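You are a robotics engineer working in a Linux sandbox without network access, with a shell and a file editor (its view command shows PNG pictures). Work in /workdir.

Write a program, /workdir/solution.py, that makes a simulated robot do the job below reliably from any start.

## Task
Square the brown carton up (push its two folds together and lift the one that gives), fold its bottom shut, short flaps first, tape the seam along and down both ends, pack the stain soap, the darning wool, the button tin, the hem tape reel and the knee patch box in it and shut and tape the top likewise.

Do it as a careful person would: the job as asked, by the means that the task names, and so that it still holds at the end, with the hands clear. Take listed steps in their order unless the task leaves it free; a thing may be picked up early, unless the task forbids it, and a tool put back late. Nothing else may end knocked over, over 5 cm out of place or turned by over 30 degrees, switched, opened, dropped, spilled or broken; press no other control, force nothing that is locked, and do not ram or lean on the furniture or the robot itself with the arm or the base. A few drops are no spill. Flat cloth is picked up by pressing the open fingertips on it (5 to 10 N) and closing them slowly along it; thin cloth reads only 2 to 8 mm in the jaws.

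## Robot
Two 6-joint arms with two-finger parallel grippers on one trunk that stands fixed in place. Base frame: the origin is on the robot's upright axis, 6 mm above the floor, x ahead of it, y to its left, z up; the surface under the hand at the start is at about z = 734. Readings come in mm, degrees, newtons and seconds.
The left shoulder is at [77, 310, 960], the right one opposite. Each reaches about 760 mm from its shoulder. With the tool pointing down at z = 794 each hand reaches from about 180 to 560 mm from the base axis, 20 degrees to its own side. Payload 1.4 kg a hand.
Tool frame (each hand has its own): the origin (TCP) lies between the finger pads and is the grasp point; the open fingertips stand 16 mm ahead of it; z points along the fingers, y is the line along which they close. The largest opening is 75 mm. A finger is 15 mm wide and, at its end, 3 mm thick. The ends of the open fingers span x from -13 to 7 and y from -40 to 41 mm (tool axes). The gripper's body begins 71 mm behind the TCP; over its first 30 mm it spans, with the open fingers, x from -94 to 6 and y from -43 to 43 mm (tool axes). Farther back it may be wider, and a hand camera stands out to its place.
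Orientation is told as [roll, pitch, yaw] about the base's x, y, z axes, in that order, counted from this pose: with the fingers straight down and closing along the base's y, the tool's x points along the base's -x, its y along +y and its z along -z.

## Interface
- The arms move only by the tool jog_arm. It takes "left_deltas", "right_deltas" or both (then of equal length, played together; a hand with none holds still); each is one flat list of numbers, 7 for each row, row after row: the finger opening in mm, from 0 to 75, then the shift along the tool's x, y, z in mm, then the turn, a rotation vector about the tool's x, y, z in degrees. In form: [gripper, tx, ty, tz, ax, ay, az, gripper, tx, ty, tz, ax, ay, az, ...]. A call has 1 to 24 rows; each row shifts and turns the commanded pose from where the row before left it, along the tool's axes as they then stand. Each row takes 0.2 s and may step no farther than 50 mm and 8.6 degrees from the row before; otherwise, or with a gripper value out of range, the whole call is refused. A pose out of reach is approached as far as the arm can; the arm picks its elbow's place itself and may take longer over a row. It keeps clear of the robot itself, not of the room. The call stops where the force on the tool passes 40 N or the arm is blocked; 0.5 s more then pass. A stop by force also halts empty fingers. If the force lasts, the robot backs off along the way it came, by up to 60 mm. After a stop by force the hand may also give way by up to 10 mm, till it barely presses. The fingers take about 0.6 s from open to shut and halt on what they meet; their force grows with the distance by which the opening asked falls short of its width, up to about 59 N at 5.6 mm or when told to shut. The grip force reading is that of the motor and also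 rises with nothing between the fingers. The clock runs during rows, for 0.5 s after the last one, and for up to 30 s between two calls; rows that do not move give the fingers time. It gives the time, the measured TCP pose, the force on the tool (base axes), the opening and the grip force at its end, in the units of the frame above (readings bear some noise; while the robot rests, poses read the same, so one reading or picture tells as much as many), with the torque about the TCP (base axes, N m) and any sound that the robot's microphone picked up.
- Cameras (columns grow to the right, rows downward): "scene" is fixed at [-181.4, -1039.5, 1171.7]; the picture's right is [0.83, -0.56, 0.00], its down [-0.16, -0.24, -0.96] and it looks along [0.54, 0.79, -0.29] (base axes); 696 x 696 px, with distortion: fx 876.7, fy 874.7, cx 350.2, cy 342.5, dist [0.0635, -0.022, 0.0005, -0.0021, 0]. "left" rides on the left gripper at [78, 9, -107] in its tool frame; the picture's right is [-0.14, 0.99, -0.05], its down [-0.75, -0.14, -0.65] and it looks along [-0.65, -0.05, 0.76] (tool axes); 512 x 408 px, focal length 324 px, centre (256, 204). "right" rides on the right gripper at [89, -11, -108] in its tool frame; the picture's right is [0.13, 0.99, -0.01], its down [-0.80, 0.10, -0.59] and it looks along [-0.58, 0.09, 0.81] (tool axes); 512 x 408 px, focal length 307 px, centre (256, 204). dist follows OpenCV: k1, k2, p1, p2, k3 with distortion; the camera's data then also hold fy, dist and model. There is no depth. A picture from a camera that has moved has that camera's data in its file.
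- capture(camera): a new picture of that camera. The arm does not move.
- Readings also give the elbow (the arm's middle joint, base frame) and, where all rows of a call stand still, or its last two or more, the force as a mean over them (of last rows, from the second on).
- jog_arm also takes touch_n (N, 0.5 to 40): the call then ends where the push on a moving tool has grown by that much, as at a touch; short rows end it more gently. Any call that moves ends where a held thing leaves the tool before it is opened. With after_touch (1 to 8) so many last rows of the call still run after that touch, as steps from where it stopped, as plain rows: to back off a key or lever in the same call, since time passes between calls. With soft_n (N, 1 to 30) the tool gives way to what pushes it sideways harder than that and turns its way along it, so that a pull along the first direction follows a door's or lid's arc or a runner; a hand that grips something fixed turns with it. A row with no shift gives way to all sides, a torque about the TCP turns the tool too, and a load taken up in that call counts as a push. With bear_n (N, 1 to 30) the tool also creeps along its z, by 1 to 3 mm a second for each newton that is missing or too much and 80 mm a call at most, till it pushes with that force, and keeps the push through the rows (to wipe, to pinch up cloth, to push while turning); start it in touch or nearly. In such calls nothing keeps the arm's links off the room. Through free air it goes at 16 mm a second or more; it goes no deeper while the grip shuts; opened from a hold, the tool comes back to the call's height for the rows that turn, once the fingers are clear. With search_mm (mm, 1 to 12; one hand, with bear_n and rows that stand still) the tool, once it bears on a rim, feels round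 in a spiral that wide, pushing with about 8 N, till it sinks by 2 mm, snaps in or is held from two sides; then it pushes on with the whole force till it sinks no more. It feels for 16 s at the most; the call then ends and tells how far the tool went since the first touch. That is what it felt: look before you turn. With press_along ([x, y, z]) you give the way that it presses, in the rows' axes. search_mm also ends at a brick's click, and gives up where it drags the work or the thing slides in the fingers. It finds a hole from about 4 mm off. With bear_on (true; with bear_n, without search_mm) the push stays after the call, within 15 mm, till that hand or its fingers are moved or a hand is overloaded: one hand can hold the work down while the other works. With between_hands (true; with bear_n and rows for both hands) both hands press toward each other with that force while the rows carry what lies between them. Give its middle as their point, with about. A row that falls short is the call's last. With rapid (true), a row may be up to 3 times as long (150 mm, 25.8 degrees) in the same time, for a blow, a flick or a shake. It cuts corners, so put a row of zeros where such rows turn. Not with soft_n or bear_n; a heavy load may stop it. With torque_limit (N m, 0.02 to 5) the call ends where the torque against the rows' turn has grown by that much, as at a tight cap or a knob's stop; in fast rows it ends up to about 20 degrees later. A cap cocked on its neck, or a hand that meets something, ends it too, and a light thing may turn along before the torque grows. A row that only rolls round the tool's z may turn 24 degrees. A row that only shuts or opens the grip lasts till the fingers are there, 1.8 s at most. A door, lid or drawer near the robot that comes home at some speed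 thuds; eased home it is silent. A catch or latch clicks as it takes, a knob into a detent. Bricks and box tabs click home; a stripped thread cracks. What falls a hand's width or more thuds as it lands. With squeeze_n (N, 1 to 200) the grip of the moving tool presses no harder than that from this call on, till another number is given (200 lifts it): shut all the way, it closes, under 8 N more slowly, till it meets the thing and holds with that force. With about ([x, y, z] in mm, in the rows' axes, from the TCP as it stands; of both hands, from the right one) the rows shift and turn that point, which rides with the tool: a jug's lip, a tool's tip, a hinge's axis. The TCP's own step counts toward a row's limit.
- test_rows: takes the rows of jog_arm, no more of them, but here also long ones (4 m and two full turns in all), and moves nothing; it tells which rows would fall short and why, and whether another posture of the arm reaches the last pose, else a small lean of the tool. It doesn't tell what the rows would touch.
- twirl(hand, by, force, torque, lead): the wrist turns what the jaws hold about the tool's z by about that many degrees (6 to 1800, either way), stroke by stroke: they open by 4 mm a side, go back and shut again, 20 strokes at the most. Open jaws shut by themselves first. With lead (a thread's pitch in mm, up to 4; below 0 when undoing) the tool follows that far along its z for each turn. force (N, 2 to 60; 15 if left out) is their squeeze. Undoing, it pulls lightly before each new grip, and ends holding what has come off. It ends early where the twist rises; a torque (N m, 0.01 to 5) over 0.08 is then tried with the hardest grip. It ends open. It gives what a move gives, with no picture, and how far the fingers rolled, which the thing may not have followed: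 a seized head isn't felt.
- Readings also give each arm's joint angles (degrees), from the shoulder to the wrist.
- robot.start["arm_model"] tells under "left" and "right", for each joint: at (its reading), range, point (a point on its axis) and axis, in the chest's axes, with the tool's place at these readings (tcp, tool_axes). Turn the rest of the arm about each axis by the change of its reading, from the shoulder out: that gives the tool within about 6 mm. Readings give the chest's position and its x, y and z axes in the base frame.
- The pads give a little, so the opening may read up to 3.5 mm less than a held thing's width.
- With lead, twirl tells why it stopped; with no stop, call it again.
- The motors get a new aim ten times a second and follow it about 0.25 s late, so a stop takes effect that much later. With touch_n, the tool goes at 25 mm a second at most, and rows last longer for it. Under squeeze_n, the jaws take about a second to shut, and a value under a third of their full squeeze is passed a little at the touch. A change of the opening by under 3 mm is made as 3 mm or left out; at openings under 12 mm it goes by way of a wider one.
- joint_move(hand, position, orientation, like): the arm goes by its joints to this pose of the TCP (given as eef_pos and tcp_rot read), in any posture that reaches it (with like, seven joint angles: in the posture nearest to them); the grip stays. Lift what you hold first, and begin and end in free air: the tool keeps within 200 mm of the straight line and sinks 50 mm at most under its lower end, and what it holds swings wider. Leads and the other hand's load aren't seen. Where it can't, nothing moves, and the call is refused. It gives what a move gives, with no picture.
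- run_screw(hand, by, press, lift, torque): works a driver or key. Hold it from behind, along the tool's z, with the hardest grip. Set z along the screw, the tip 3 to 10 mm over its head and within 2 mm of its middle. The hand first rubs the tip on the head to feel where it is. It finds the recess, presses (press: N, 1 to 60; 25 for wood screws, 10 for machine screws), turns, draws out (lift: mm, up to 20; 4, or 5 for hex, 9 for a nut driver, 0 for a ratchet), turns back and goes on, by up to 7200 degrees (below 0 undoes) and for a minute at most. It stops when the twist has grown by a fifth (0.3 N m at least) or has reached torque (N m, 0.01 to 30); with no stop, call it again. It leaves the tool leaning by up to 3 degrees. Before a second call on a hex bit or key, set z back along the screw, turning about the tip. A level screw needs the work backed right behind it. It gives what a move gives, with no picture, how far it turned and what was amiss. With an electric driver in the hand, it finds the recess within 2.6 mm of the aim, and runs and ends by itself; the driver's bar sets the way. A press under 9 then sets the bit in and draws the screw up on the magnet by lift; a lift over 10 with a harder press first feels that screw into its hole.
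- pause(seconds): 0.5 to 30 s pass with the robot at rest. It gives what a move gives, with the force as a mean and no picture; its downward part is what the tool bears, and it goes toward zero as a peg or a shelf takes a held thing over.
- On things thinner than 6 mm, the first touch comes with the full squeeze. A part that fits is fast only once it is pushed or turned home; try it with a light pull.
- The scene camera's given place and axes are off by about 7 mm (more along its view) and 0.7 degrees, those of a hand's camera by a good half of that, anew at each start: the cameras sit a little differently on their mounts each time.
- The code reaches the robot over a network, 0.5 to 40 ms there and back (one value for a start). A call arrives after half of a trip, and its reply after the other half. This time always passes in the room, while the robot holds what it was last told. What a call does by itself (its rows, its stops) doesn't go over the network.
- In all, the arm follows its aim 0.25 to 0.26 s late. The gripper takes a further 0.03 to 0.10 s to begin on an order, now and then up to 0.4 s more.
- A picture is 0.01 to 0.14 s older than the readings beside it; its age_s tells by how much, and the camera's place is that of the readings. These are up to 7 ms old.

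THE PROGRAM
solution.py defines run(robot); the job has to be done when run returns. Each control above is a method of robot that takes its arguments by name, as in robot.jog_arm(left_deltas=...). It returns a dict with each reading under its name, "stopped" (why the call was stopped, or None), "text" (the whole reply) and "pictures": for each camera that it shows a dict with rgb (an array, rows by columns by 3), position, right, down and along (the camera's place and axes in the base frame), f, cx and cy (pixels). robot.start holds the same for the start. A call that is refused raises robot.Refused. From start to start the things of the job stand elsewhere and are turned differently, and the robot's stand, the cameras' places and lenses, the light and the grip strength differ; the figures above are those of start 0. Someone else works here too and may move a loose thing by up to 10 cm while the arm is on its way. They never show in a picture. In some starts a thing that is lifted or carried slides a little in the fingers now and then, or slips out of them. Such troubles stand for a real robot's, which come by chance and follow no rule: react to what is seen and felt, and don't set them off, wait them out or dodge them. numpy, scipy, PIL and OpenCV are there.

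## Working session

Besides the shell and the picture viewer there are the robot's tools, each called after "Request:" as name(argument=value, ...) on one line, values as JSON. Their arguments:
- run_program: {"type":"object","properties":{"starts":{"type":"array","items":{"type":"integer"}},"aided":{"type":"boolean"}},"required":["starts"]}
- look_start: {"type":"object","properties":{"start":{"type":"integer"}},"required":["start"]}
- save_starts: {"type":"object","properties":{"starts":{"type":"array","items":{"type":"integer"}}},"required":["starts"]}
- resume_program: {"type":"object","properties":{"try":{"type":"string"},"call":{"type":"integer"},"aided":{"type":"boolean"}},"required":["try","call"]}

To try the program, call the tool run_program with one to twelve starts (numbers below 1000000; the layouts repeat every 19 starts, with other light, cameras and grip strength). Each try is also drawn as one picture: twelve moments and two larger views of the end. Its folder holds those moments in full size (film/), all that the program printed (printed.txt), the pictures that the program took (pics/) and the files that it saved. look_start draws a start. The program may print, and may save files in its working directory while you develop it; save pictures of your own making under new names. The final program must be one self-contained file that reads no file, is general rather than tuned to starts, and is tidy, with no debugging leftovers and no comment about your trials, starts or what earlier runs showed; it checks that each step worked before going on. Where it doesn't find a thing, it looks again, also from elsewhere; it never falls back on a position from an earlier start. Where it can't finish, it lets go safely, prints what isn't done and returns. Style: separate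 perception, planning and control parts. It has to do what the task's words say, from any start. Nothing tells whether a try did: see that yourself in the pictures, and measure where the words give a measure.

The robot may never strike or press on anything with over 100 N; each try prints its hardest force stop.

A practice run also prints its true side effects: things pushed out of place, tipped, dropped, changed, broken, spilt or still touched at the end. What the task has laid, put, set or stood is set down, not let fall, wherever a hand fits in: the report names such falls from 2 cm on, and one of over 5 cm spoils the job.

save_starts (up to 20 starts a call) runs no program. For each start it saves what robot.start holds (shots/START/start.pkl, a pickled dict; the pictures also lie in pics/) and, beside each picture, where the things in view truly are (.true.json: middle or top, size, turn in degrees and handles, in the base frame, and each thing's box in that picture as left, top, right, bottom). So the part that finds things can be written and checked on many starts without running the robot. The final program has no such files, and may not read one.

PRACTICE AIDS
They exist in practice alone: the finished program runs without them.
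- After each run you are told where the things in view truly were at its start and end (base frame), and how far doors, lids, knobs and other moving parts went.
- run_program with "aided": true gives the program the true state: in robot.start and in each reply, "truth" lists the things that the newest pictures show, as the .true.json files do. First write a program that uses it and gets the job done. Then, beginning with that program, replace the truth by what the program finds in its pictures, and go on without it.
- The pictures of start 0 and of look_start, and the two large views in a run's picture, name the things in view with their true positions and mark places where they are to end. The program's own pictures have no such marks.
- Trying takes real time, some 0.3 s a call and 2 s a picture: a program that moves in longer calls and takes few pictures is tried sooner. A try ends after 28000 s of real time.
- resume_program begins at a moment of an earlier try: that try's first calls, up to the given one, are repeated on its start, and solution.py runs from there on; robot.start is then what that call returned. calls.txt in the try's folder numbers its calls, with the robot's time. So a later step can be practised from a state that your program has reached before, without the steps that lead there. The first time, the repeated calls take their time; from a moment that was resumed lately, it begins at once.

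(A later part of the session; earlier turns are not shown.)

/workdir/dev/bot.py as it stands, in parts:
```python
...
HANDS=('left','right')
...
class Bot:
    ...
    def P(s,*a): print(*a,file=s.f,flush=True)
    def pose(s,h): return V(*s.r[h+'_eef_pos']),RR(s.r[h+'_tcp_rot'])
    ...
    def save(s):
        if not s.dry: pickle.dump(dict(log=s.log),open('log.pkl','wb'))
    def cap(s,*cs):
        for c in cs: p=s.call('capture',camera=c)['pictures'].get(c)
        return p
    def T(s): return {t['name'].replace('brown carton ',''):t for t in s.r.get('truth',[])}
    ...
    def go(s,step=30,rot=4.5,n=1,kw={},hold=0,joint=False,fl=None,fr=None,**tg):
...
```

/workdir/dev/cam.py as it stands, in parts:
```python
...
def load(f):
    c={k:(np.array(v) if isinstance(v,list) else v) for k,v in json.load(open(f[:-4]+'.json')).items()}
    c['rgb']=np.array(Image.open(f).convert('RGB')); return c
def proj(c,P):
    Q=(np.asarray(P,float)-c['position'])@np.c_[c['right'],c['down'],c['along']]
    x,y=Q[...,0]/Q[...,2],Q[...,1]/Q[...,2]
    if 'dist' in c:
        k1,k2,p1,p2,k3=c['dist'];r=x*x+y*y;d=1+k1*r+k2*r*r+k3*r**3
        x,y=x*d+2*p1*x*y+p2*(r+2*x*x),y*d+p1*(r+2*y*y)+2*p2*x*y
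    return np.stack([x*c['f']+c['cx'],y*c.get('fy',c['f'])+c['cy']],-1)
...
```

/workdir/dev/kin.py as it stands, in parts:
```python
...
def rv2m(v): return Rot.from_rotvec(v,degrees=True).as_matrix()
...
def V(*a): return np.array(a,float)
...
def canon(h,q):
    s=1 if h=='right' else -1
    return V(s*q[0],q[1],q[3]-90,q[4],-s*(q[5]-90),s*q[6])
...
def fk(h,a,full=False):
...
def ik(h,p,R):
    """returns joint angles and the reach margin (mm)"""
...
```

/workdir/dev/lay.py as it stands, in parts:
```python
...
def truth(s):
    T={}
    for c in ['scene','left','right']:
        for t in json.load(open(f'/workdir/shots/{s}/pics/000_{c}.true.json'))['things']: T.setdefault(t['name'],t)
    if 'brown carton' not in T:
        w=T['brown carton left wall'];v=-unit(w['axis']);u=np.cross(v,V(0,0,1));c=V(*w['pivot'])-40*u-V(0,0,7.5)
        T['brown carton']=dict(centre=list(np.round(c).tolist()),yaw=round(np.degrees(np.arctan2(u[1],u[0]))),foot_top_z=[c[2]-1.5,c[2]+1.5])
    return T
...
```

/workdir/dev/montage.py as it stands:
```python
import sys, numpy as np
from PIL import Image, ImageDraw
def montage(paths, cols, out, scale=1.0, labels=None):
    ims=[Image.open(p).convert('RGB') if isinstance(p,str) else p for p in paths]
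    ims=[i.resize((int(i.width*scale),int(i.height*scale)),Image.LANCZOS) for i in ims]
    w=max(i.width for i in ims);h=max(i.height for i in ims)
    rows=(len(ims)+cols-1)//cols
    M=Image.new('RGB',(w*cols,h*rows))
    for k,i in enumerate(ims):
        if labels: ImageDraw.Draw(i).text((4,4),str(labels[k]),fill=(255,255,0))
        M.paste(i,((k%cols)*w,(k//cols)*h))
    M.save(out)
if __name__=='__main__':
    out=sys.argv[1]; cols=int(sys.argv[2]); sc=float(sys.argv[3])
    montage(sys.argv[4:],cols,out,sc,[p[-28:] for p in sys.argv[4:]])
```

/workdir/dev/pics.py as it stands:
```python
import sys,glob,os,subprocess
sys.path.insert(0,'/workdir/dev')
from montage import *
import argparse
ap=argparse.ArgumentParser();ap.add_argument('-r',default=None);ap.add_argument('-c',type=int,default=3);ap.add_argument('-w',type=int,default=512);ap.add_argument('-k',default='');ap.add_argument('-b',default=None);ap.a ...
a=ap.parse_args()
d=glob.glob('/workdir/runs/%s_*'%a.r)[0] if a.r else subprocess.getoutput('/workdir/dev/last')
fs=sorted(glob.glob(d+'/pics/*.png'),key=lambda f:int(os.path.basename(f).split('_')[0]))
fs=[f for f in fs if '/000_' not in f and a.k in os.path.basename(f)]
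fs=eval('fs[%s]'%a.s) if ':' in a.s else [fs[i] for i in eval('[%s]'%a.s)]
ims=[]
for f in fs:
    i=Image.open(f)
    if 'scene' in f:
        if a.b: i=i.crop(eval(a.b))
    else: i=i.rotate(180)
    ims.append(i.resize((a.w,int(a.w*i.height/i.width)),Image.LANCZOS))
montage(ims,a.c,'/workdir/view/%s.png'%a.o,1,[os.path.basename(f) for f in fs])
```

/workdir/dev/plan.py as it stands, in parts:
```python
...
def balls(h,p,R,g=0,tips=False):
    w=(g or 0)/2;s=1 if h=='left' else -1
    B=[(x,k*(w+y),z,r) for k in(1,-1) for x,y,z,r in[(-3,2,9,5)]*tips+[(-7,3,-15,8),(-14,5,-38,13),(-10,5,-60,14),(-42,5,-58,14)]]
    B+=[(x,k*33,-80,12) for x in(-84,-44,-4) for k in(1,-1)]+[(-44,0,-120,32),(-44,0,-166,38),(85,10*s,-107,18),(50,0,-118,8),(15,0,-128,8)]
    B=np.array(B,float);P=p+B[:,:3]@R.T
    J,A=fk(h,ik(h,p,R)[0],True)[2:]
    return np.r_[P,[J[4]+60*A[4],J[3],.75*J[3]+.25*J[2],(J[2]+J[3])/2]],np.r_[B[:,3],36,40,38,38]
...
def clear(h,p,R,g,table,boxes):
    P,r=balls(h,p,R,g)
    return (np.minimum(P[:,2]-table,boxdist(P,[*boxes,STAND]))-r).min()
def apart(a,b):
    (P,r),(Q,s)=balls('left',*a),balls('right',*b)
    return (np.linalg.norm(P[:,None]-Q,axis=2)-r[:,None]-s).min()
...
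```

```bash
cd /workdir; python3 -c "
import json,cv2
print(cv2.__version__, hasattr(cv2,'SIFT_create'))
d=json.load(open('shots/7/pics/000_right.true.json'))
print({k:v for k,v in d.items() if k!='things'})
for t in d['things'][:30]: print(t)
print(open('shots/7/pics/000_right.json').read())
"; cat dev/cam.py; cat dev/lay.py | head -20; python3 -c "
import pickle
s=pickle.load(open('/workdir/shots/7/start.pkl','rb'))
print(s.keys()); print(s['arm_model']['right'])"
```

```text
4.12.0 True
{'time_s': 0.0}
{'name': 'brown carton', 'centre': [497.0, -123.0, 749.0], 'size': [220.0, 101.0, 4.0], 'yaw': -88.0, 'tilt': 0, 'foot_top_z': [748.0, 751.0]}
{'name': 'stain soap', 'centre': [374.0, 167.0, 768.0], 'size': [45.0, 75.0, 28.0], 'yaw': 13.0, 'tilt': 0, 'foot_top_z': [754.0, 782.0], 'box': [455, 152, 512, 204]}
{'name': 'brown carton inside', 'top': [452.0, -125.0, 826.0], 'size': [208.0, 138.0], 'yaw': -88.0}
{'name': 'darning wool', 'centre': [472.0, 114.0, 774.0], 'size': [50.0, 80.0, 40.0], 'yaw': 96.0, 'tilt': 0, 'foot_top_z': [754.0, 794.0], 'box': [388, 205, 458, 277]}
{'name': 'button tin', 'centre': [396.0, 86.0, 767.0], 'size': [54.0, 54.0, 27.0], 'yaw': 166.0, 'tilt': 0, 'foot_top_z': [754.0, 781.0], 'box': [393, 156, 455, 211]}
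{'name': 'hem tape reel', 'centre': [459.0, 180.0, 768.0], 'size': [50.0, 48.0, 28.0], 'yaw': -138.0, 'tilt': 0, 'foot_top_z': [754.0, 782.0], 'box': [449, 214, 498, 260]}
{'name': 'knee patch box', 'centre': [573.0, 154.0, 765.0], 'size': [70.0, 45.0, 22.0], 'yaw': 73.0, 'tilt': 0, 'foot_top_z': [754.0, 776.0]}
{'name': 'brown carton left bottom flap', 'centre': [411.0, -91.0, 756.0], 'handles': [[382.0, -116.0, 757.0]], 'moves': 'turns', 'axis': [0.03, -1.0, 0.03], 'pivot': [449.0, -90.0, 756.0], 'now': 0.0, 'shut_open': [90.0, 0.0], 'box': [186, 125, 332, 201]}
{'name': 'brown carton front bottom flap', 'centre': [408.0, -126.0, 749.0], 'handles': [[377.0, -91.0, 749.0]], 'moves': 'turns', 'axis': [-0.03, 1.0, 0.0], 'pivot': [446.0, -125.0, 749.0], 'now': 0.0, 'shut_open': [90.0, 0.0], 'box': [115, 108, 332, 183]}
{'name': 'brown carton left wall', 'centre': [495.0, -88.0, 756.0], 'moves': 'turns', 'axis': [-1.0, -0.03, 0.0], 'pivot': [498.0, -163.0, 757.0], 'now': 2.0, 'shut_open': [90.0, 0.0], 'box': [182, 188, 316, 258]}
{'name': 'brown carton back bottom flap', 'centre': [413.0, -276.0, 759.0], 'handles': [[384.0, -312.0, 759.0]], 'moves': 'turns', 'axis': [0.03, -1.0, 0.0], 'pivot': [451.0, -275.0, 759.0], 'now': 0.0, 'shut_open': [90.0, 0.0], 'box': [0, 98, 182, 187]}
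{'name': 'brown carton right bottom flap', 'centre': [418.0, -311.0, 752.0], 'handles': [[387.0, -288.0, 751.0]], 'moves': 'turns', 'axis': [-0.03, 1.0, -0.03], 'pivot': [456.0, -310.0, 752.0], 'now': -0.0, 'shut_open': [90.0, 0.0]}
{'name': 'brown carton back wall', 'centre': [502.0, -273.0, 759.0], 'moves': 'turns', 'axis': [-1.0, -0.03, 0.0], 'pivot': [505.0, -383.0, 757.0], 'now': 178.0, 'shut_open': [90.0, 0.0], 'box': [0, 168, 185, 253]}
{'name': 'brown carton left top flap', 'centre': [580.0, -85.0, 756.0], 'handles': [[610.0, -84.0, 756.0]], 'moves': 'turns', 'axis': [-0.03, 1.0, -0.03], 'pivot': [542.0, -86.0, 756.0], 'now': 0.0, 'shut_open': [90.0, 0.0], 'box': [184, 250, 296, 294]}
{'name': 'brown carton front top flap', 'centre': [585.0, -120.0, 749.0], 'handles': [[615.0, -119.0, 749.0]], 'moves': 'turns', 'axis': [0.03, -1.0, 0.0], 'pivot': [547.0, -121.0, 749.0], 'now': 0.0, 'shut_open': [90.0, 0.0], 'box': [180, 251, 185, 285]}
{'name': 'brown carton right wall', 'centre': [503.0, -308.0, 752.0], 'moves': 'turns', 'axis': [-1.0, -0.03, 0.0], 'pivot': [500.0, -233.0, 751.0], 'now': 2.0, 'shut_open': [90.0, 0.0]}
{"position": [235.1, -123.0, 1064.9], "right": [-0.1413, 0.9899, 0.0064], "down": [0.7873, 0.1084, 0.6069], "along": [0.6001, 0.0908, -0.7947], "f": 336.8, "cx": 256.0, "cy": 204.0, "age_s": 0.025}
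import numpy as np, cv2, json
from PIL import Image
from kin import *
def load(f):
    c={k:(np.array(v) if isinstance(v,list) else v) for k,v in json.load(open(f[:-4]+'.json')).items()}
    c['rgb']=np.array(Image.open(f).convert('RGB')); return c
def proj(c,P):
    Q=(np.asarray(P,float)-c['position'])@np.c_[c['right'],c['down'],c['along']]
    x,y=Q[...,0]/Q[...,2],Q[...,1]/Q[...,2]
    if 'dist' in c:
        k1,k2,p1,p2,k3=c['dist'];r=x*x+y*y;d=1+k1*r+k2*r*r+k3*r**3
        x,y=x*d+2*p1*x*y+p2*(r+2*x*x),y*d+p1*(r+2*y*y)+2*p2*x*y
    return np.stack([x*c['f']+c['cx'],y*c.get('fy',c['f'])+c['cy']],-1)
def ortho(c,o,ex,ey,xr,yr,s=3):
    X,Y=np.meshgrid(np.arange(xr[0],xr[1],1/s),np.arange(yr[1],yr[0],-1/s))
    uv=proj(c,o+X[...,None]*ex+Y[...,None]*ey).astype(np.float32)-.5
    im=cv2.remap(c['rgb'],uv[...,0],uv[...,1],cv2.INTER_CUBIC)
    for x in range(xr[0],xr[1],20):
        for y in range(yr[0],yr[1],20): cv2.circle(im,(int((x-xr[0])*s),int((yr[1]-y)*s)),1,(0,255,255),-1)
        cv2.putText(im,str(x),(int((x-xr[0])*s)-8,12),0,.38,(255,255,0))
    for y in range(yr[0],yr[1],20): cv2.putText(im,str(y),(0,int((yr[1]-y)*s)+4),0,.38,(255,255,0))
    return im
import json,numpy as np,cv2,sys
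sys.path.insert(0,'/workdir/dev')
from cam import *
def truth(s):
    T={}
    for c in ['scene','left','right']:
        for t in json.load(open(f'/workdir/shots/{s}/pics/000_{c}.true.json'))['things']: T.setdefault(t['name'],t)
    if 'brown carton' not in T:
        w=T['brown carton left wall'];v=-unit(w['axis']);u=np.cross(v,V(0,0,1));c=V(*w['pivot'])-40*u-V(0,0,7.5)
        T['brown carton']=dict(centre=list(np.round(c).tolist()),yaw=round(np.degrees(np.arctan2(u[1],u[0]))),foot_top_z=[c[2]-1.5,c[2]+1.5])
    return T
if __name__=='__main__':
  ims=[]
  for s in range(19):
    T=truth(s);z=T['brown carton']['foot_top_z'][0]
    X,Y=np.meshgrid(np.arange(950,150,-3.5),np.arange(450,-850,-3.5),indexing='ij');P=np.stack([X,Y,X*0+z],-1)
    c=load(f'/workdir/shots/{s}/pics/000_scene.png');uv=proj(c,P).astype(np.float32);im=cv2.remap(c['rgb'],uv[...,0],uv[...,1],cv2.INTER_AREA)
    px=lambda p:(int((450-p[1])/3.5),int((950-p[0])/3.5))
    for x in range(200,950,100):
        for y in range(-800,450,100): cv2.circle(im,px((x,y)),1,(0,255,255) if (x,y)!=(400,-200) else (255,0,0),-1 if (x,y)!=(400,-200) else 3)
dict_keys(['stopped', 'text', 'time', 'left_eef_pos', 'left_tcp_rot', 'left_wrist_force', 'left_moment', 'left_opening', 'left_finger_force', 'left_joint angles', 'left_elbow', 'right_eef_pos', 'right_tcp_rot', 'right_wrist_force', 'right_moment', 'right_opening', 'right_finger_force', 'right_joint angles', 'right_elbow', 'chest position', 'chest axes', 'pictures', 'arm_model'])
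{'at': [32.53, 17.63, 0.0, 89.02, 72.63, 89.59, 31.61], 'range': [[-148.0, 173.0], [-88.0, 118.0], [0.0, 0.0], [2.0, 175.0], [-88.0, 88.0], [2.0, 178.0], [-118.0, 118.0]], 'point': [[60.0, -300.0, -40.9], [76.8, -289.2, 0.0], [76.8, -289.2, 0.0], [144.3, -246.2, 251.6], [356.7, -110.7, 238.9], [390.8, -89.0, 165.4], [357.7, -109.8, 129.6]], 'axis': [[0.0, 0.0, 1.0], [-0.5378, 0.8431, 0.0], [0.0, 0.0, 0.0], [-0.5378, 0.8431, 0.0], [-0.5378, 0.8431, 0.0], [-0.843, -0.5377, -0.0126], [0.0068, 0.0128, -0.9999]], 'slides': [False, False, False, False, False, False, False], 'tcp': [314.6, -108.8, -1.7], 'tool_axes': [[-0.9998, -0.0161, -0.007], [-0.0162, 0.9998, 0.0127], [0.0068, 0.0128, -0.9999]]}
```

```bash
cd /workdir; cat > dev/c1.py <<'E'
from plan import *
def run(robot):
    b=Bot(robot);rng=np.random.default_rng(1);M={}
    for h in HANDS:
        p,R=b.pose(h);c=b.r['pictures'][h];M[h]=(R.T@(V(*c['position'])-p),R.T@V(*c['along']))
    def ok(h,q):
        p,R=fk(h,q);P,r=balls(h,p,R,75,True)
        return clear(h,p,R,75,850,[])>10 and P[:,0].max()<620 and p[2]>880 and P[:,1].min()>-600 and P[:,1].max()<520 and P[:,2].max()<1350
    def draw(h):
        while 1:
            q=rng.uniform([-60,-50,-50,-30,-60,-90],[60,50,40,82,60,90]);p,R=fk(h,q);o=p+R@M[h][0];d=R@M[h][1]
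            if d[2]>-.3: continue
            t=(750-o[2])/d[2];g=o+t*d
            if t<560 and 400<g[0]<720 and (-200 if h=='left' else -400)<g[1]<180 and ok(h,q): return q
    for k in range(26):
        q0={h:ik(h,*b.aim[h])[0] for h in HANDS}
        while 1:
            q={h:draw(h) for h in HANDS};S=np.linspace(.1,1,10)
            if all(ok(h,q0[h]+s*(q[h]-q0[h])) for h in HANDS for s in S) and all(apart(*[(*fk(h,q0[h]+s*(q[h]-q0[h])),75) for h in HANDS])>70 for s in S): break
        b.go(**{h:fk(h,q[h]) for h in HANDS},joint=True,n=max(abs(q[h]-q0[h]).sum() for h in HANDS)/10,hold=2)
        b.cap('left','right')
        if k%4==0: b.cap('scene')
    b.save()
E
python3 dev/bot.py c1 7 && dev/use c1
```

```text
(no output)
```

Request:
run_program(starts=[7], aided=true)

```text
start 7: the program ran to its end; ended at 161 s after 100 calls; force stops 0; side effects: none; picture: runs/024_start7/film.png
truly, at the start (base frame, mm): brown carton middle [497.0, -123.0, 749.0], turned -88.0 degrees; stain soap middle [374.0, 167.0, 768.0], turned 13.0 degrees; brown carton inside top [452.0, -125.0, 826.0], turned -88.0 degrees; darning wool middle [472.0, 114.0, 774.0], turned 96.0 degrees; button tin middle [396.0, 86.0, 767.0], turned 166.0 degrees; hem tape reel middle [459.0, 180.0, 768.0], turned -138.0 degrees; knee patch box middle [573.0, 154.0, 765.0], turned 73.0 degrees; brown carton left bottom flap middle [411.0, -91.0, 756.0], turned to 0.0 degrees (shut 90.0, open 0.0); brown carton front bottom flap middle [408.0, -126.0, 749.0], turned to 0.0 degrees (shut 90.0, open 0.0); brown carton left wall middle [495.0, -88.0, 756.0], turned to 2.0 degrees (shut 90.0, open 0.0); brown carton back bottom flap middle [413.0, -276.0, 759.0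], turned to 0.0 degrees (shut 90.0, open 0.0); brown carton right bottom flap middle [418.0, -311.0, 752.0], turned to -0.0 degrees (shut 90.0, open 0.0); brown carton back wall middle [502.0, -273.0, 759.0], turned to 178.0 degrees (shut 90.0, open 0.0); brown carton left top flap middle [580.0, -85.0, 756.0], turned to 0.0 degrees (shut 90.0, open 0.0); brown carton front top flap middle [585.0, -120.0, 749.0], turned to 0.0 degrees (shut 90.0, open 0.0); brown carton right wall middle [503.0, -308.0, 752.0], turned to 2.0 degrees (shut 90.0, open 0.0)
truly, at the end (base frame, mm): brown carton middle [497.0, -123.0, 749.0], turned -88.0 degrees; stain soap middle [374.0, 167.0, 768.0], turned 13.0 degrees; brown carton inside top [452.0, -125.0, 826.0], turned -88.0 degrees; darning wool middle [472.0, 114.0, 774.0], turned 96.0 degrees; button tin middle [396.0, 86.0, 767.0], turned 166.0 degrees; hem tape reel middle [459.0, 180.0, 768.0], turned -138.0 degrees; knee patch box middle [573.0, 154.0, 765.0], turned 73.0 degrees; brown carton right bottom flap middle [418.0, -311.0, 752.0], turned to -0.0 degrees (shut 90.0, open 0.0); brown carton back bottom flap middle [413.0, -276.0, 759.0], turned to 0.0 degrees (shut 90.0, open 0.0); red tape gun middle [508.0, -522.0, 777.0], turned -21.0 degrees; brown carton right wall middle [503.0, -308.0, 752.0], turned to 2.0 degrees (shut 90.0, open 0.0); brown carton back wall middle [502.0, -273.0, 759.0], turned to 178.0 degrees (shut 90.0, open 0.0); goods board middle [474.0, 135.0, 751.0], turned -74.0 degrees; brown carton front bottom flap middle [408.0, -126.0, 749.0], turned to 0.0 degrees (shut 90.0, open 0.0); brown carton back top flap middle [590.0, -270.0, 759.0], turned to 0.0 degrees (shut 90.0, open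 0.0); brown carton left bottom flap middle [411.0, -91.0, 756.0], turned to 0.0 degrees (shut 90.0, open 0.0)
truly, parts that move: brown carton left bottom flap turns from 90 (shut) to 0 (open) degrees: 0 at the start, 0 to 0 on the way, 0 at the end; brown carton front bottom flap turns from 90 (shut) to 0 (open) degrees: 0 at the start, 0 to 0 on the way, 0 at the end; brown carton left wall turns from 90 (shut) to 0 (open) degrees: 2 at the start, 2 to 2 on the way, 2 at the end; brown carton back bottom flap turns from 90 (shut) to 0 (open) degrees: 0 at the start, 0 to 0 on the way, 0 at the end; brown carton right bottom flap turns from 90 (shut) to 0 (open) degrees: -0 at the start, -0 to -0 on the way, -0 at the end; brown carton back wall turns from 90 (shut) to 0 (open) degrees: 178 at the start, 178 to 178 on the way, 178 at the end; brown carton left top flap turns from 90 (shut) to 0 (open) degrees: 0 at the start, 0 to 0 on the way, 0 at the end; brown carton front top flap turns from 90 (shut) to 0 (open) degrees: 0 at the start, 0 to 0 on the way, 0 at the end
```

```bash
cd /workdir; python3 dev/pics.py -k right -s 0:12 -c 4 -w 400
```

```text
(no output)
```

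View /workdir/view/a.png

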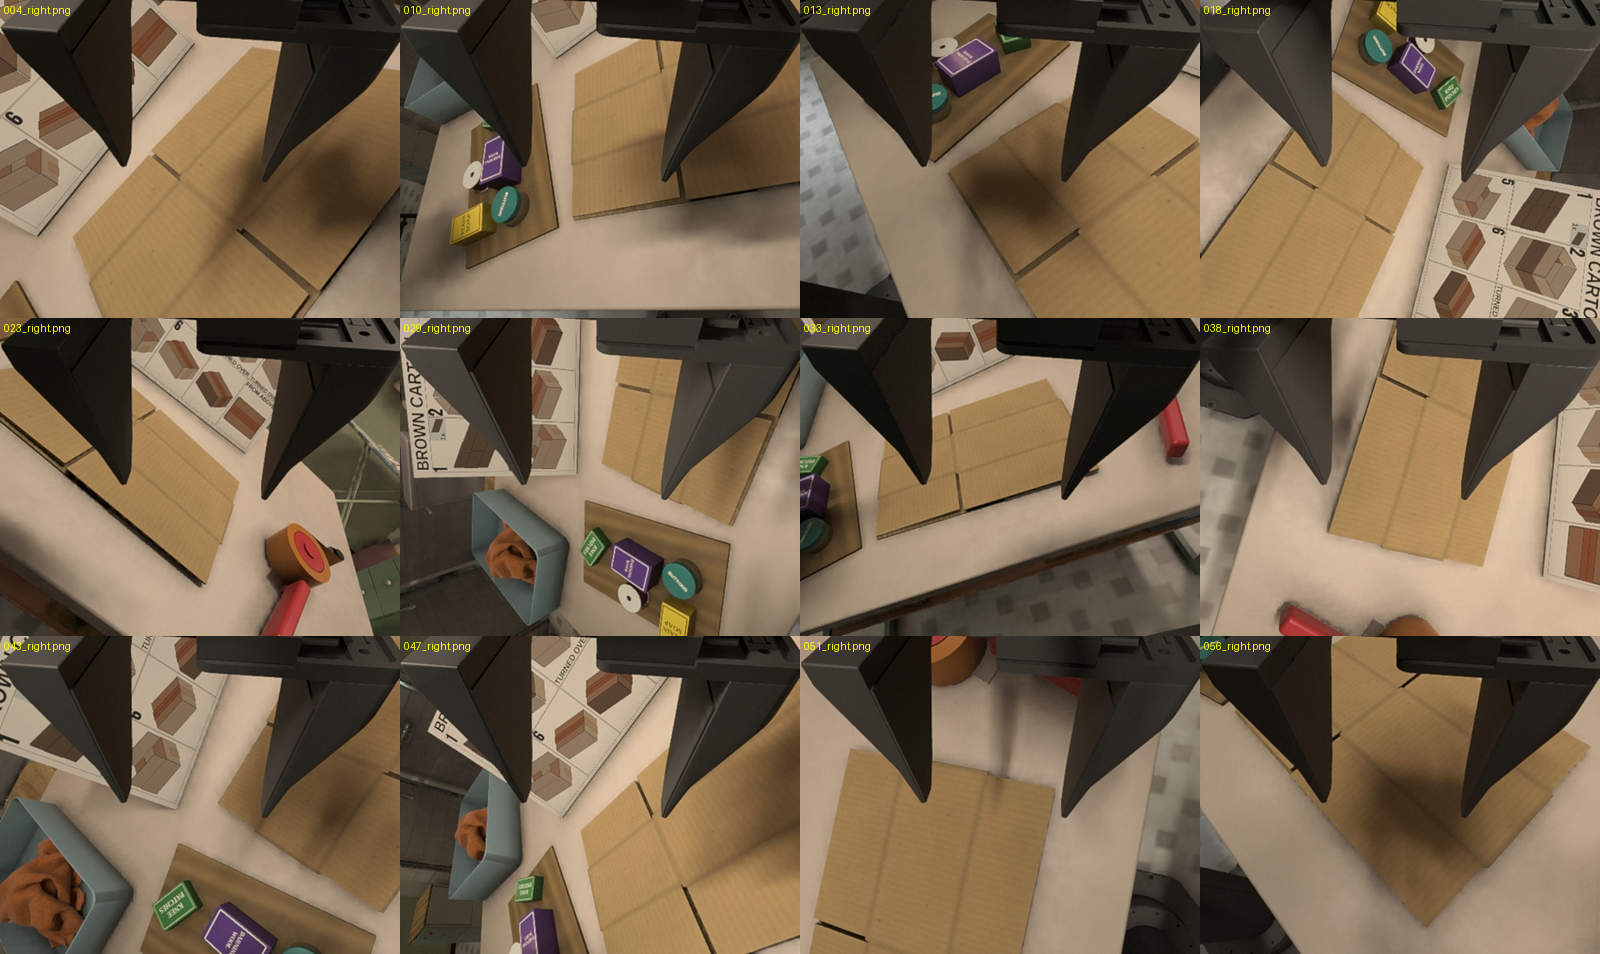

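```bash
cd /workdir; cat > dev/c2.py <<'E'
import sys,glob,pickle
from cam import *
from scipy.optimize import least_squares
np.set_printoptions(precision=2,suppress=True,linewidth=200)
def views(run):
    d=glob.glob('/workdir/runs/%s_*'%run)[0];L=pickle.load(open(d+'/log.pkl','rb'))['log']
    fs={h:[f for f in sorted(glob.glob(d+'/pics/*_%s.png'%h)) if '/000_' not in f] for h in('left','right','scene')}
    r={};O=[]
    for n,k,e in L:
        r.update(e)
        if n=='jog_arm': cmd=e['cmd']
        if n=='capture':
            h=k['camera'];O.append(dict(h=h,c=load(fs[h].pop(0)),r=dict(r),cmd=cmd))
    return O
if __name__=='__main__':
    O=views('024')
    for o in O[1:9:4]:
        for t in o['r']['truth']:
            if 'flap' not in t['name']: print(o['h'],{k:v for k,v in t.items() if k in('name','centre','size','yaw','tilt','box','boxes')})
    print(O[0]['r'].keys())
E
python3 dev/c2.py; python3 - <<'E'
import sys;sys.path.insert(0,'/workdir/dev')
from lay import *
for s in range(19):
    T=truth(s);print(s,T['brown carton'].get('size'),T['brown carton']['foot_top_z'],T.get('brown carton inside',{}).get('size'),T.get('goods board',{}).get('size'),[T.get('carton leaflet',{}).get(k) for k in('centre','size','yaw','tilt')])
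E
```

```text
right {'name': 'brown carton', 'centre': [497.0, -123.0, 749.0], 'size': [220.0, 101.0, 4.0], 'yaw': -88.0, 'tilt': 0}
right {'name': 'stain soap', 'centre': [374.0, 167.0, 768.0], 'size': [45.0, 75.0, 28.0], 'yaw': 13.0, 'tilt': 0}
right {'name': 'brown carton inside', 'size': [208.0, 138.0], 'yaw': -88.0}
right {'name': 'darning wool', 'centre': [472.0, 114.0, 774.0], 'size': [50.0, 80.0, 40.0], 'yaw': 96.0, 'tilt': 0}
right {'name': 'button tin', 'centre': [396.0, 86.0, 767.0], 'size': [54.0, 54.0, 27.0], 'yaw': 166.0, 'tilt': 0}
right {'name': 'hem tape reel', 'centre': [459.0, 180.0, 768.0], 'size': [50.0, 48.0, 28.0], 'yaw': -138.0, 'tilt': 0}
right {'name': 'knee patch box', 'centre': [573.0, 154.0, 765.0], 'size': [70.0, 45.0, 22.0], 'yaw': 73.0, 'tilt': 0}
right {'name': 'brown carton left wall', 'centre': [495.0, -88.0, 756.0]}
right {'name': 'brown carton back wall', 'centre': [502.0, -273.0, 759.0]}
right {'name': 'brown carton right wall', 'centre': [503.0, -308.0, 752.0]}
left {'name': 'brown carton', 'centre': [497.0, -123.0, 749.0], 'size': [220.0, 101.0, 4.0], 'yaw': -88.0, 'tilt': 0}
left {'name': 'stain soap', 'centre': [374.0, 167.0, 768.0], 'size': [45.0, 75.0, 28.0], 'yaw': 13.0, 'tilt': 0}
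left {'name': 'brown carton inside', 'size': [208.0, 138.0], 'yaw': -88.0}
left {'name': 'darning wool', 'centre': [472.0, 114.0, 774.0], 'size': [50.0, 80.0, 40.0], 'yaw': 96.0, 'tilt': 0}
left {'name': 'button tin', 'centre': [396.0, 86.0, 767.0], 'size': [54.0, 54.0, 27.0], 'yaw': 166.0, 'tilt': 0}
left {'name': 'hem tape reel', 'centre': [459.0, 180.0, 768.0], 'size': [50.0, 48.0, 28.0], 'yaw': -138.0, 'tilt': 0}
left {'name': 'knee patch box', 'centre': [573.0, 154.0, 765.0], 'size': [70.0, 45.0, 22.0], 'yaw': 73.0, 'tilt': 0}
left {'name': 'brown carton left wall', 'centre': [495.0, -88.0, 756.0]}
left {'name': 'brown carton back wall', 'centre': [502.0, -273.0, 759.0]}
left {'name': 'goods board', 'centre': [474.0, 135.0, 751.0], 'size': [190.0, 290.0, 6.0], 'yaw': -74.0, 'tilt': 0}
dict_keys(['stopped', 'text', 'time', 'left_eef_pos', 'left_tcp_rot', 'left_wrist_force', 'left_mean force', 'left_moment', 'left_opening', 'left_finger_force', 'left_joint angles', 'left_elbow', 'right_eef_pos', 'right_tcp_rot', 'right_wrist_force', 'right_mean force', 'right_moment', 'right_opening', 'right_finger_force', 'right_joint angles', 'right_elbow', "left joints allow a turn about the tool's z of", "right joints allow a turn about the tool's z of", 'chest position', 'chest axes', 'truth', 'pictures', 'cmd', 'aim', 'taken'])
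0 None [np.float64(735.0), np.float64(738.0)] [208.0, 138.0] None [None, None, None, None]
1 [220.0, 101.0, 4.0] [735.0, 738.0] [208.0, 138.0] [190.0, 290.0, 6.0] [None, None, None, None]
2 None [np.float64(748.0), np.float64(751.0)] [208.0, 138.0] None [None, None, None, None]
3 [220.0, 101.0, 4.0] [736.0, 740.0] [208.0, 138.0] None [None, None, None, None]
4 None [np.float64(732.0), np.float64(735.0)] [208.0, 138.0] [190.0, 290.0, 6.0] [None, None, None, None]
5 None [np.float64(747.0), np.float64(750.0)] [208.0, 138.0] None [None, None, None, None]
6 [220.0, 101.0, 4.0] [732.0, 735.0] [208.0, 138.0] [190.0, 290.0, 6.0] [None, None, None, None]
7 [220.0, 101.0, 4.0] [748.0, 751.0] [208.0, 138.0] None [None, None, None, None]
8 [220.0, 101.0, 4.0] [741.0, 744.0] [208.0, 138.0] [190.0, 290.0, 6.0] [None, None, None, None]
9 None [np.float64(732.0), np.float64(735.0)] [208.0, 138.0] None [None, None, None, None]
10 None [np.float64(743.0), np.float64(746.0)] [208.0, 138.0] [190.0, 290.0, 6.0] [None, None, None, None]
11 None [np.float64(737.0), np.float64(740.0)] [208.0, 138.0] None [None, None, None, None]
12 [220.0, 101.0, 4.0] [745.0, 748.0] [208.0, 138.0] None [None, None, None, None]
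13 None [np.float64(733.0), np.float64(736.0)] [208.0, 138.0] None [None, None, None, None]
14 [220.0, 101.0, 4.0] [735.0, 738.0] [208.0, 138.0] [190.0, 290.0, 6.0] [None, None, None, None]
15 None [np.float64(737.0), np.float64(740.0)] [208.0, 138.0] None [None, None, None, None]
16 [220.0, 101.0, 4.0] [740.0, 744.0] [208.0, 138.0] [190.0, 290.0, 6.0] [None, None, None, None]
17 [220.0, 101.0, 4.0] [749.0, 752.0] [208.0, 138.0] None [None, None, None, None]
18 None [np.float64(744.0), np.float64(747.0)] [208.0, 138.0] None [None, None, None, None]
```

```bash
cd /workdir; cat > dev/c3.py <<'E'
from c2 import *
import time,os
def feats(O):
    S=cv2.SIFT_create(contrastThreshold=.015)
    for h in('left','right'):
        Q=[o for o in O if o['h']==h];G=np.array([cv2.cvtColor(o['c']['rgb'],cv2.COLOR_RGB2GRAY) for o in Q])
        m=cv2.erode((np.percentile(G,70,axis=0)>85).astype(np.uint8),np.ones((9,9)))
        for o,g in zip(Q,G):
            k,d=S.detectAndCompute(g,m);c=o['c'];uv=np.array([p.pt for p in k])+.5-.25
            o['uv']=uv;o['d']=np.sqrt(d/d.sum(1,keepdims=True));r=np.c_[(uv-[c['cx'],c['cy']])/c['f'],np.ones(len(uv))];o['ray']=r/np.linalg.norm(r,axis=1)[:,None]
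            o['q']=canon(h,o['r'][h+'_joint angles']);p,R=V(*o['r'][h+'_eef_pos']),RR(o['r'][h+'_tcp_rot'])
            o['M']=(R.T@(c['position']-p),R.T@np.c_[c['right'],c['down'],c['along']]);o['mask']=m
def match(O):
    M=[]
    for i,a in enumerate(O):
        for j,b in enumerate(O[:i]):
            D=2-2*a['d']@b['d'].T;k=D.argmin(1);s=np.partition(D,1,axis=1);g=np.nonzero((s[:,0]<.6*s[:,1])&(D.argmin(0)[k]==np.arange(len(k))))[0]
            M+=[(i,x,j,k[x]) for x in g]
    return np.array(M)
if __name__=='__main__':
    O=[o for o in views(sys.argv[1]) if o['h']!='scene'];t=time.time();feats(O);M=match(O);print(len(M),[len(o['uv']) for o in O],time.time()-t)
    for o in O: del o['d']
    pickle.dump((O,M),open('/tmp/m%s.pkl'%sys.argv[1],'wb'))
E
python3 dev/c3.py 024
cat > dev/c4.py <<'E'
from c2 import *
O,M=pickle.load(open('/tmp/m%s.pkl'%sys.argv[1],'rb'))
A=np.array([O[i]['ray'][x] for i,x,j,y in M]);B=np.array([O[j]['ray'][y] for i,x,j,y in M]);I,J=M[:,0],M[:,2]
def grav(h,q):
    p,R,P,Ax=fk(h,q,True);ms=[((P[1]+P[2])/2,1.3,1),((P[2]+P[3])/2,.9,2),(P[4],.45,3),(P[4]+40*Ax[5],.4,4),(p+R@V(-30,0,-90),.7,5)]
    return np.array([sum(np.cross(c-P[k],V(0,0,-9.81*m))@Ax[k]/1000 for c,m,j in ms if j>=k) for k in range(6)])
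last={}
for o in O:
    h=o['h'];o['g']=grav(h,o['q']);o['lag']=ik(h,*o['cmd'][h])[0]-o['q']
def poses(x):
    X=x.reshape(2,-1);P=[];C=[]
    for o in O:
        y=X[int(o['h']=='right')];q=o['q']+y[:6]
        if len(y)>12: q=q+y[12:18]*o['g']
        if len(y)>18: q=q+y[18:24]*np.tanh(o['g']/.03)
        if len(y)>24: q=q+y[24:30]*np.tanh(o['lag']/.3)
        p,R=fk(o['h'],q);P.append(p+R@(o['M'][0]+y[6:9]));C.append(R@rv2m(y[9:12])@o['M'][1])
    return np.array(P),np.array(C)
def epi(P,C):
    a=np.einsum('nij,nj->ni',C[I],A);b=np.einsum('nij,nj->ni',C[J],B);t=P[J]-P[I];ta=np.cross(t,a);tb=np.cross(t,b)
    return 320*(ta*b).sum(1)/np.sqrt((ta**2).sum(1)+(tb**2).sum(1))
SD=np.r_[[3]*6,[3]*3,[.4]*3,[.3]*3,[2]*3,[1]*6,[1]*6]
def solve(x,ss):
    sd=np.tile(SD[:len(x)//2],2)
    for s in ss:
        r=epi(*poses(x));w=1/(1+(r/s)**2)**2/s**2*4;Jm=np.array([(epi(*poses(x+1e-4*e))-r)/1e-4 for e in np.eye(len(x))]).T
        H=Jm.T@(Jm*w[:,None])+np.diag(1/sd**2);x=x-np.linalg.solve(H,Jm.T@(w*r)+x/sd**2)
    print('in',[(abs(r)<k).sum() for k in(.25,.5,1,2,4)],len(r));print(x.reshape(2,-1));print(np.sqrt(np.diag(np.linalg.inv(H))).reshape(2,-1)[0]);return x
if __name__=='__main__':
  x=solve(np.zeros(24),[30,20,15,10,7,5,4,3,3,2,2,2])
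  for k in range(3): x=solve(np.c_[x.reshape(2,-1),np.zeros((2,6))].ravel(),[4,3,2,2,1.5,1.5,1,1,1])
  np.save('/tmp/x.npy',x)
E
python3 dev/c4.py 024
```

```text
25211 [329, 415, 883, 419, 632, 450, 563, 866, 651, 569, 725, 791, 428, 432, 720, 360, 517, 603, 627, 585, 393, 245, 506, 150, 795, 791, 642, 461, 464, 245, 500, 706, 564, 529, 645, 478, 675, 473, 510, 439, 639, 162, 528, 720, 575, 163, 375, 497, 462, 384, 609, 627] 3.7871358394622803
in [np.int64(2895), np.int64(5371), np.int64(9116), np.int64(12355), np.int64(13728)] 25211
[[ 0.35  0.45  0.68 -1.2  -1.53 -0.05  6.23  3.03 -5.09 -0.46  0.15  0.07]
 [-0.25  0.22  0.91 -1.29  0.54 -2.18  8.76 -3.65 -2.99 -0.12  0.16  0.04]]
[0.02 0.03 0.05 0.04 0.01 0.38 0.11 0.91 0.14 0.01 0.01 0.38]
in [np.int64(3762), np.int64(6620), np.int64(10132), np.int64(12733), np.int64(13719)] 25211
[[ 0.3  -1.32  1.15 -1.   -1.55 -0.07  4.82  3.58 -1.71 -0.43  0.19  0.17  0.    0.09  0.    0.42  0.67  1.16]
 [-0.08 -0.82  1.54 -0.99  0.52 -2.15  6.85 -3.79 -1.01 -0.24  0.31  0.04  0.    0.06 -0.11  0.5   0.35  1.38]]
[0.01 0.05 0.04 0.03 0.01 0.38 0.08 0.9  0.11 0.01 0.01 0.38 0.3  0.   0.01 0.02 0.02 0.16]
in [np.int64(3872), np.int64(6888), np.int64(10316), np.int64(12785), np.int64(13714)] 25211
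[[  0.29  -0.93   0.82  -0.87  -1.51  -0.01   5.34   3.24  -2.08  -0.41   0.06   0.06   0.     0.09   0.02   0.19   0.71 -10.57   0.    -0.1    0.09   0.06  -0.11   0.69]
 [ -0.1   -0.72   1.38  -1.06   0.55  -2.1    6.79  -3.87  -0.78  -0.23   0.32   0.02   0.     0.06  -0.1    0.52   0.33  -4.47   0.    -0.08   0.15  -0.01   0.03   0.36]]
[0.01 0.95 0.95 0.03 0.01 0.38 0.08 0.9  0.1  0.01 0.01 0.38 0.3  0.   0.01 0.02 0.03 0.55 1.   0.95 0.95 0.   0.01 0.03]
in [np.int64(5415), np.int64(8920), np.int64(11793), np.int64(12981), np.int64(13765)] 25211
[[ 0.52  0.25 -0.2  -0.64 -1.62  0.07  5.34  2.92  0.45 -0.52 -0.07 -0.03  0.    0.05  0.04  0.22  0.55 -3.36  0.    0.03 -0.02  0.13  0.02  0.22 -0.22 -0.05 -0.03 -0.08 -0.11 -0.04]
 [-0.22 -0.02  1.36 -1.36  0.66 -2.13  4.83 -2.83  0.63 -0.08  0.53 -0.    0.    0.04 -0.18  0.5   0.28 -4.53  0.   -0.    0.15  0.11  0.13  0.31 -0.2  -0.1  -0.06 -0.09 -0.06 -0.06]]
[0.01 0.95 0.95 0.03 0.01 0.38 0.08 0.9  0.1  0.01 0.01 0.38 0.3  0.   0.01 0.02 0.03 0.51 1.   0.95 0.95 0.   0.01 0.03 0.   0.   0.   0.   0.   0.01]
```

```bash
cd /workdir; cat > dev/c5.py <<'E'
from c2 import *
O,M=pickle.load(open('/tmp/m024.pkl','rb'));X=np.load('/tmp/x.npy').reshape(2,-1);ims=[]
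for h,y in zip(('left','right'),X):
    Q=[o for o in O if o['h']==h];G=np.array([o['c']['rgb'] for o in Q]);m=np.percentile(G,75,axis=0).astype(np.uint8);c=Q[0]['c'];t,C=Q[0]['M']
    print(t,C.T,c['f'],Q[0]['r'][h+'_opening'])
    for s in(1,-1):
        def px(P,t,C): v=C.T@(P-t);return v[:2]/v[2]*c['f']+[256,204]
        u0=px(V(0,s*39,10),t,C).astype(int)-30;im=cv2.resize((255*(m[u0[1]:u0[1]+70,u0[0]:u0[0]+60]/255)**.6).astype(np.uint8),None,fx=6,fy=6,interpolation=cv2.INTER_CUBIC)
        for tt,CC,col in((t,C,(255,0,0)),(t+y[6:9],rv2m(y[9:12])@C,(0,255,0))):
            for P in(V(0,s*37.5,16),V(0,s*40.5,16),V(0,s*37.5,0),V(5,s*37.5,0)): cv2.circle(im,tuple(((px(P,tt,CC)-u0)*6).astype(int).tolist()),3,col,-1)
        ims.append(im)
Image.fromarray(np.hstack(ims)).save('/workdir/view/a.png')
E
python3 dev/c5.py
```

```text
[  87.8     2.31 -108.12] [[-0.17  0.99  0.01]
 [-0.74 -0.12 -0.66]
 [-0.65 -0.12  0.75]] 343.8 74.9
[  78.92  -11.28 -107.23] [[ 0.13  0.99  0.  ]
 [-0.79  0.1  -0.6 ]
 [-0.6   0.07  0.8 ]] 336.8 74.9
```

View /workdir/view/a.png

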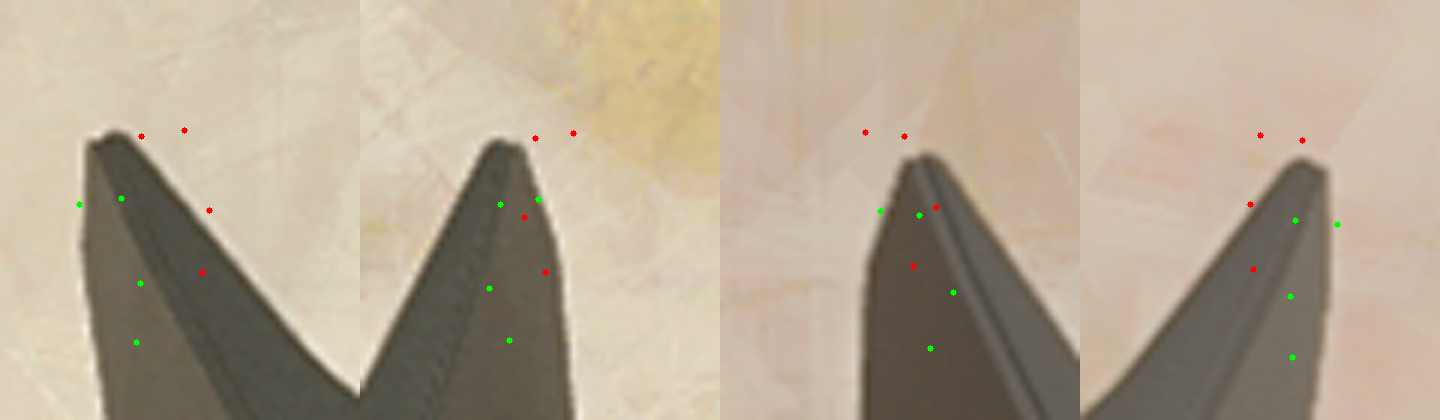

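```bash
cd /workdir; cat > dev/c6.py <<'E'
import c4
from c4 import *
x=np.load('/tmp/x.npy');r=epi(*poses(x));g=abs(r)<2.5
c4.I,c4.J=I,J=I[g],J[g];A0,B0=A[g]/A[g][:,2:],B[g]/B[g][:,2:];H=np.array([int(o['h']=='right') for o in O])
def res(z):
    k=z[:8].reshape(2,4)
    def f(R,i):
        K=k[H[i]];u=R[:,:2]+K[:,1:3]/340;u=u*(1+K[:,:1]/100+K[:,3:]/100*(u**2).sum(1)[:,None]);u=np.c_[u,np.ones(len(u))];return u/np.linalg.norm(u,axis=1)[:,None]
    c4.A,c4.B=f(A0,I),f(B0,J)
    return np.r_[epi(*poses(z[8:])),.5*z[8:]/np.tile(SD,2)]
s=least_squares(res,np.r_[np.zeros(8),x],loss='cauchy',f_scale=.7,max_nfev=15);print(s.x[:8]);print(s.x[8:].reshape(10,6),np.median(abs(s.fun)))
# free poses
P,C=poses(s.x[8:]);res(s.x);n=len(O);d=np.zeros((n,6))
for it in range(6):
    def cur(d): return P+d[:,:3],rv2m(d[:,3:])@C
    def ep(da,db):
        (Pa,Ca),(Pb,Cb)=cur(da),cur(db);a=np.einsum('nij,nj->ni',Ca[I],c4.A);b=np.einsum('nij,nj->ni',Cb[J],c4.B);t=Pb[J]-Pa[I];ta=np.cross(t,a);tb=np.cross(t,b)
        return 320*(ta*b).sum(1)/np.sqrt((ta**2).sum(1)+(tb**2).sum(1))
    r=ep(d,d);Jm=np.zeros((len(r),n,6));k=np.arange(len(r))
    for j,e in enumerate(np.eye(6)*1e-4): Jm[k,I,j]=(ep(d+e,d)-r)*1e4;Jm[k,J,j]=(ep(d,d+e)-r)*1e4
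    Jm=Jm.reshape(len(r),-1);w=4/(1+(r/.7)**2)**2;pr=np.tile([1/1.5**2]*3+[1/.3**2]*3,n)
    d-=np.linalg.solve(Jm.T@(Jm*w[:,None])+np.diag(pr),Jm.T@(w*r)+pr*d.ravel()).reshape(n,6)
print(np.median(abs(r)),d.std(0),abs(d).max(0))
E
python3 dev/c6.py 024; cat > dev/c7.py <<'E'
from c2 import *
for h in('left','right'):
  out=[]
  for s in range(19):
    r=pickle.load(open(f'/workdir/shots/{s}/start.pkl','rb'));c=load(f'/workdir/shots/{s}/pics/000_{h}.png');p,R=V(*r[h+'_eef_pos']),RR(r[h+'_tcp_rot'])
    g=cv2.cvtColor(c['rgb'],cv2.COLOR_RGB2GRAY).astype(float);e=[]
    for k in(1,-1):
        u=proj(c,p+R@V(0,k*39,16));u0=u.astype(int)-20;w=g[u0[1]:u0[1]+40,u0[0]:u0[0]+40]
        e.append(cv2.resize(c['rgb'][u0[1]:u0[1]+40,u0[0]:u0[0]+40],None,fx=2,fy=2));cv2.circle(e[-1],tuple(((u-u0)*2).astype(int).tolist()),1,(255,0,0),-1)
    out.append(np.vstack(e))
  globals()[h]=np.hstack(out)
Image.fromarray(np.vstack([left,right])).save('/workdir/view/a.png')
E
python3 dev/c7.py
```

```text
[-0.33 -0.33  0.33 -0.13 -0.69  0.35  0.21 -0.39]
[[ 0.49  0.25 -0.21 -0.65 -1.62  0.02]
 [ 5.95  3.21 -0.35 -0.56  0.   -0.01]
 [ 0.    0.05  0.04  0.25  0.55 -3.51]
 [-0.    0.03 -0.02  0.13  0.02  0.22]
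 [-0.22 -0.05 -0.03 -0.08 -0.12 -0.04]
 [-0.24 -0.1   1.47 -1.38  0.66 -2.12]
 [ 6.53 -3.26 -1.98 -0.05  0.56 -0.  ]
 [ 0.    0.05 -0.19  0.51  0.27 -3.82]
 [ 0.   -0.01  0.15  0.11  0.13  0.27]
 [-0.19 -0.1  -0.06 -0.09 -0.06 -0.07]] 0.31517711971230744
0.19433774406529372 [0.47 0.56 0.64 0.11 0.09 0.08] [1.07 1.4  1.77 0.29 0.23 0.21]
```

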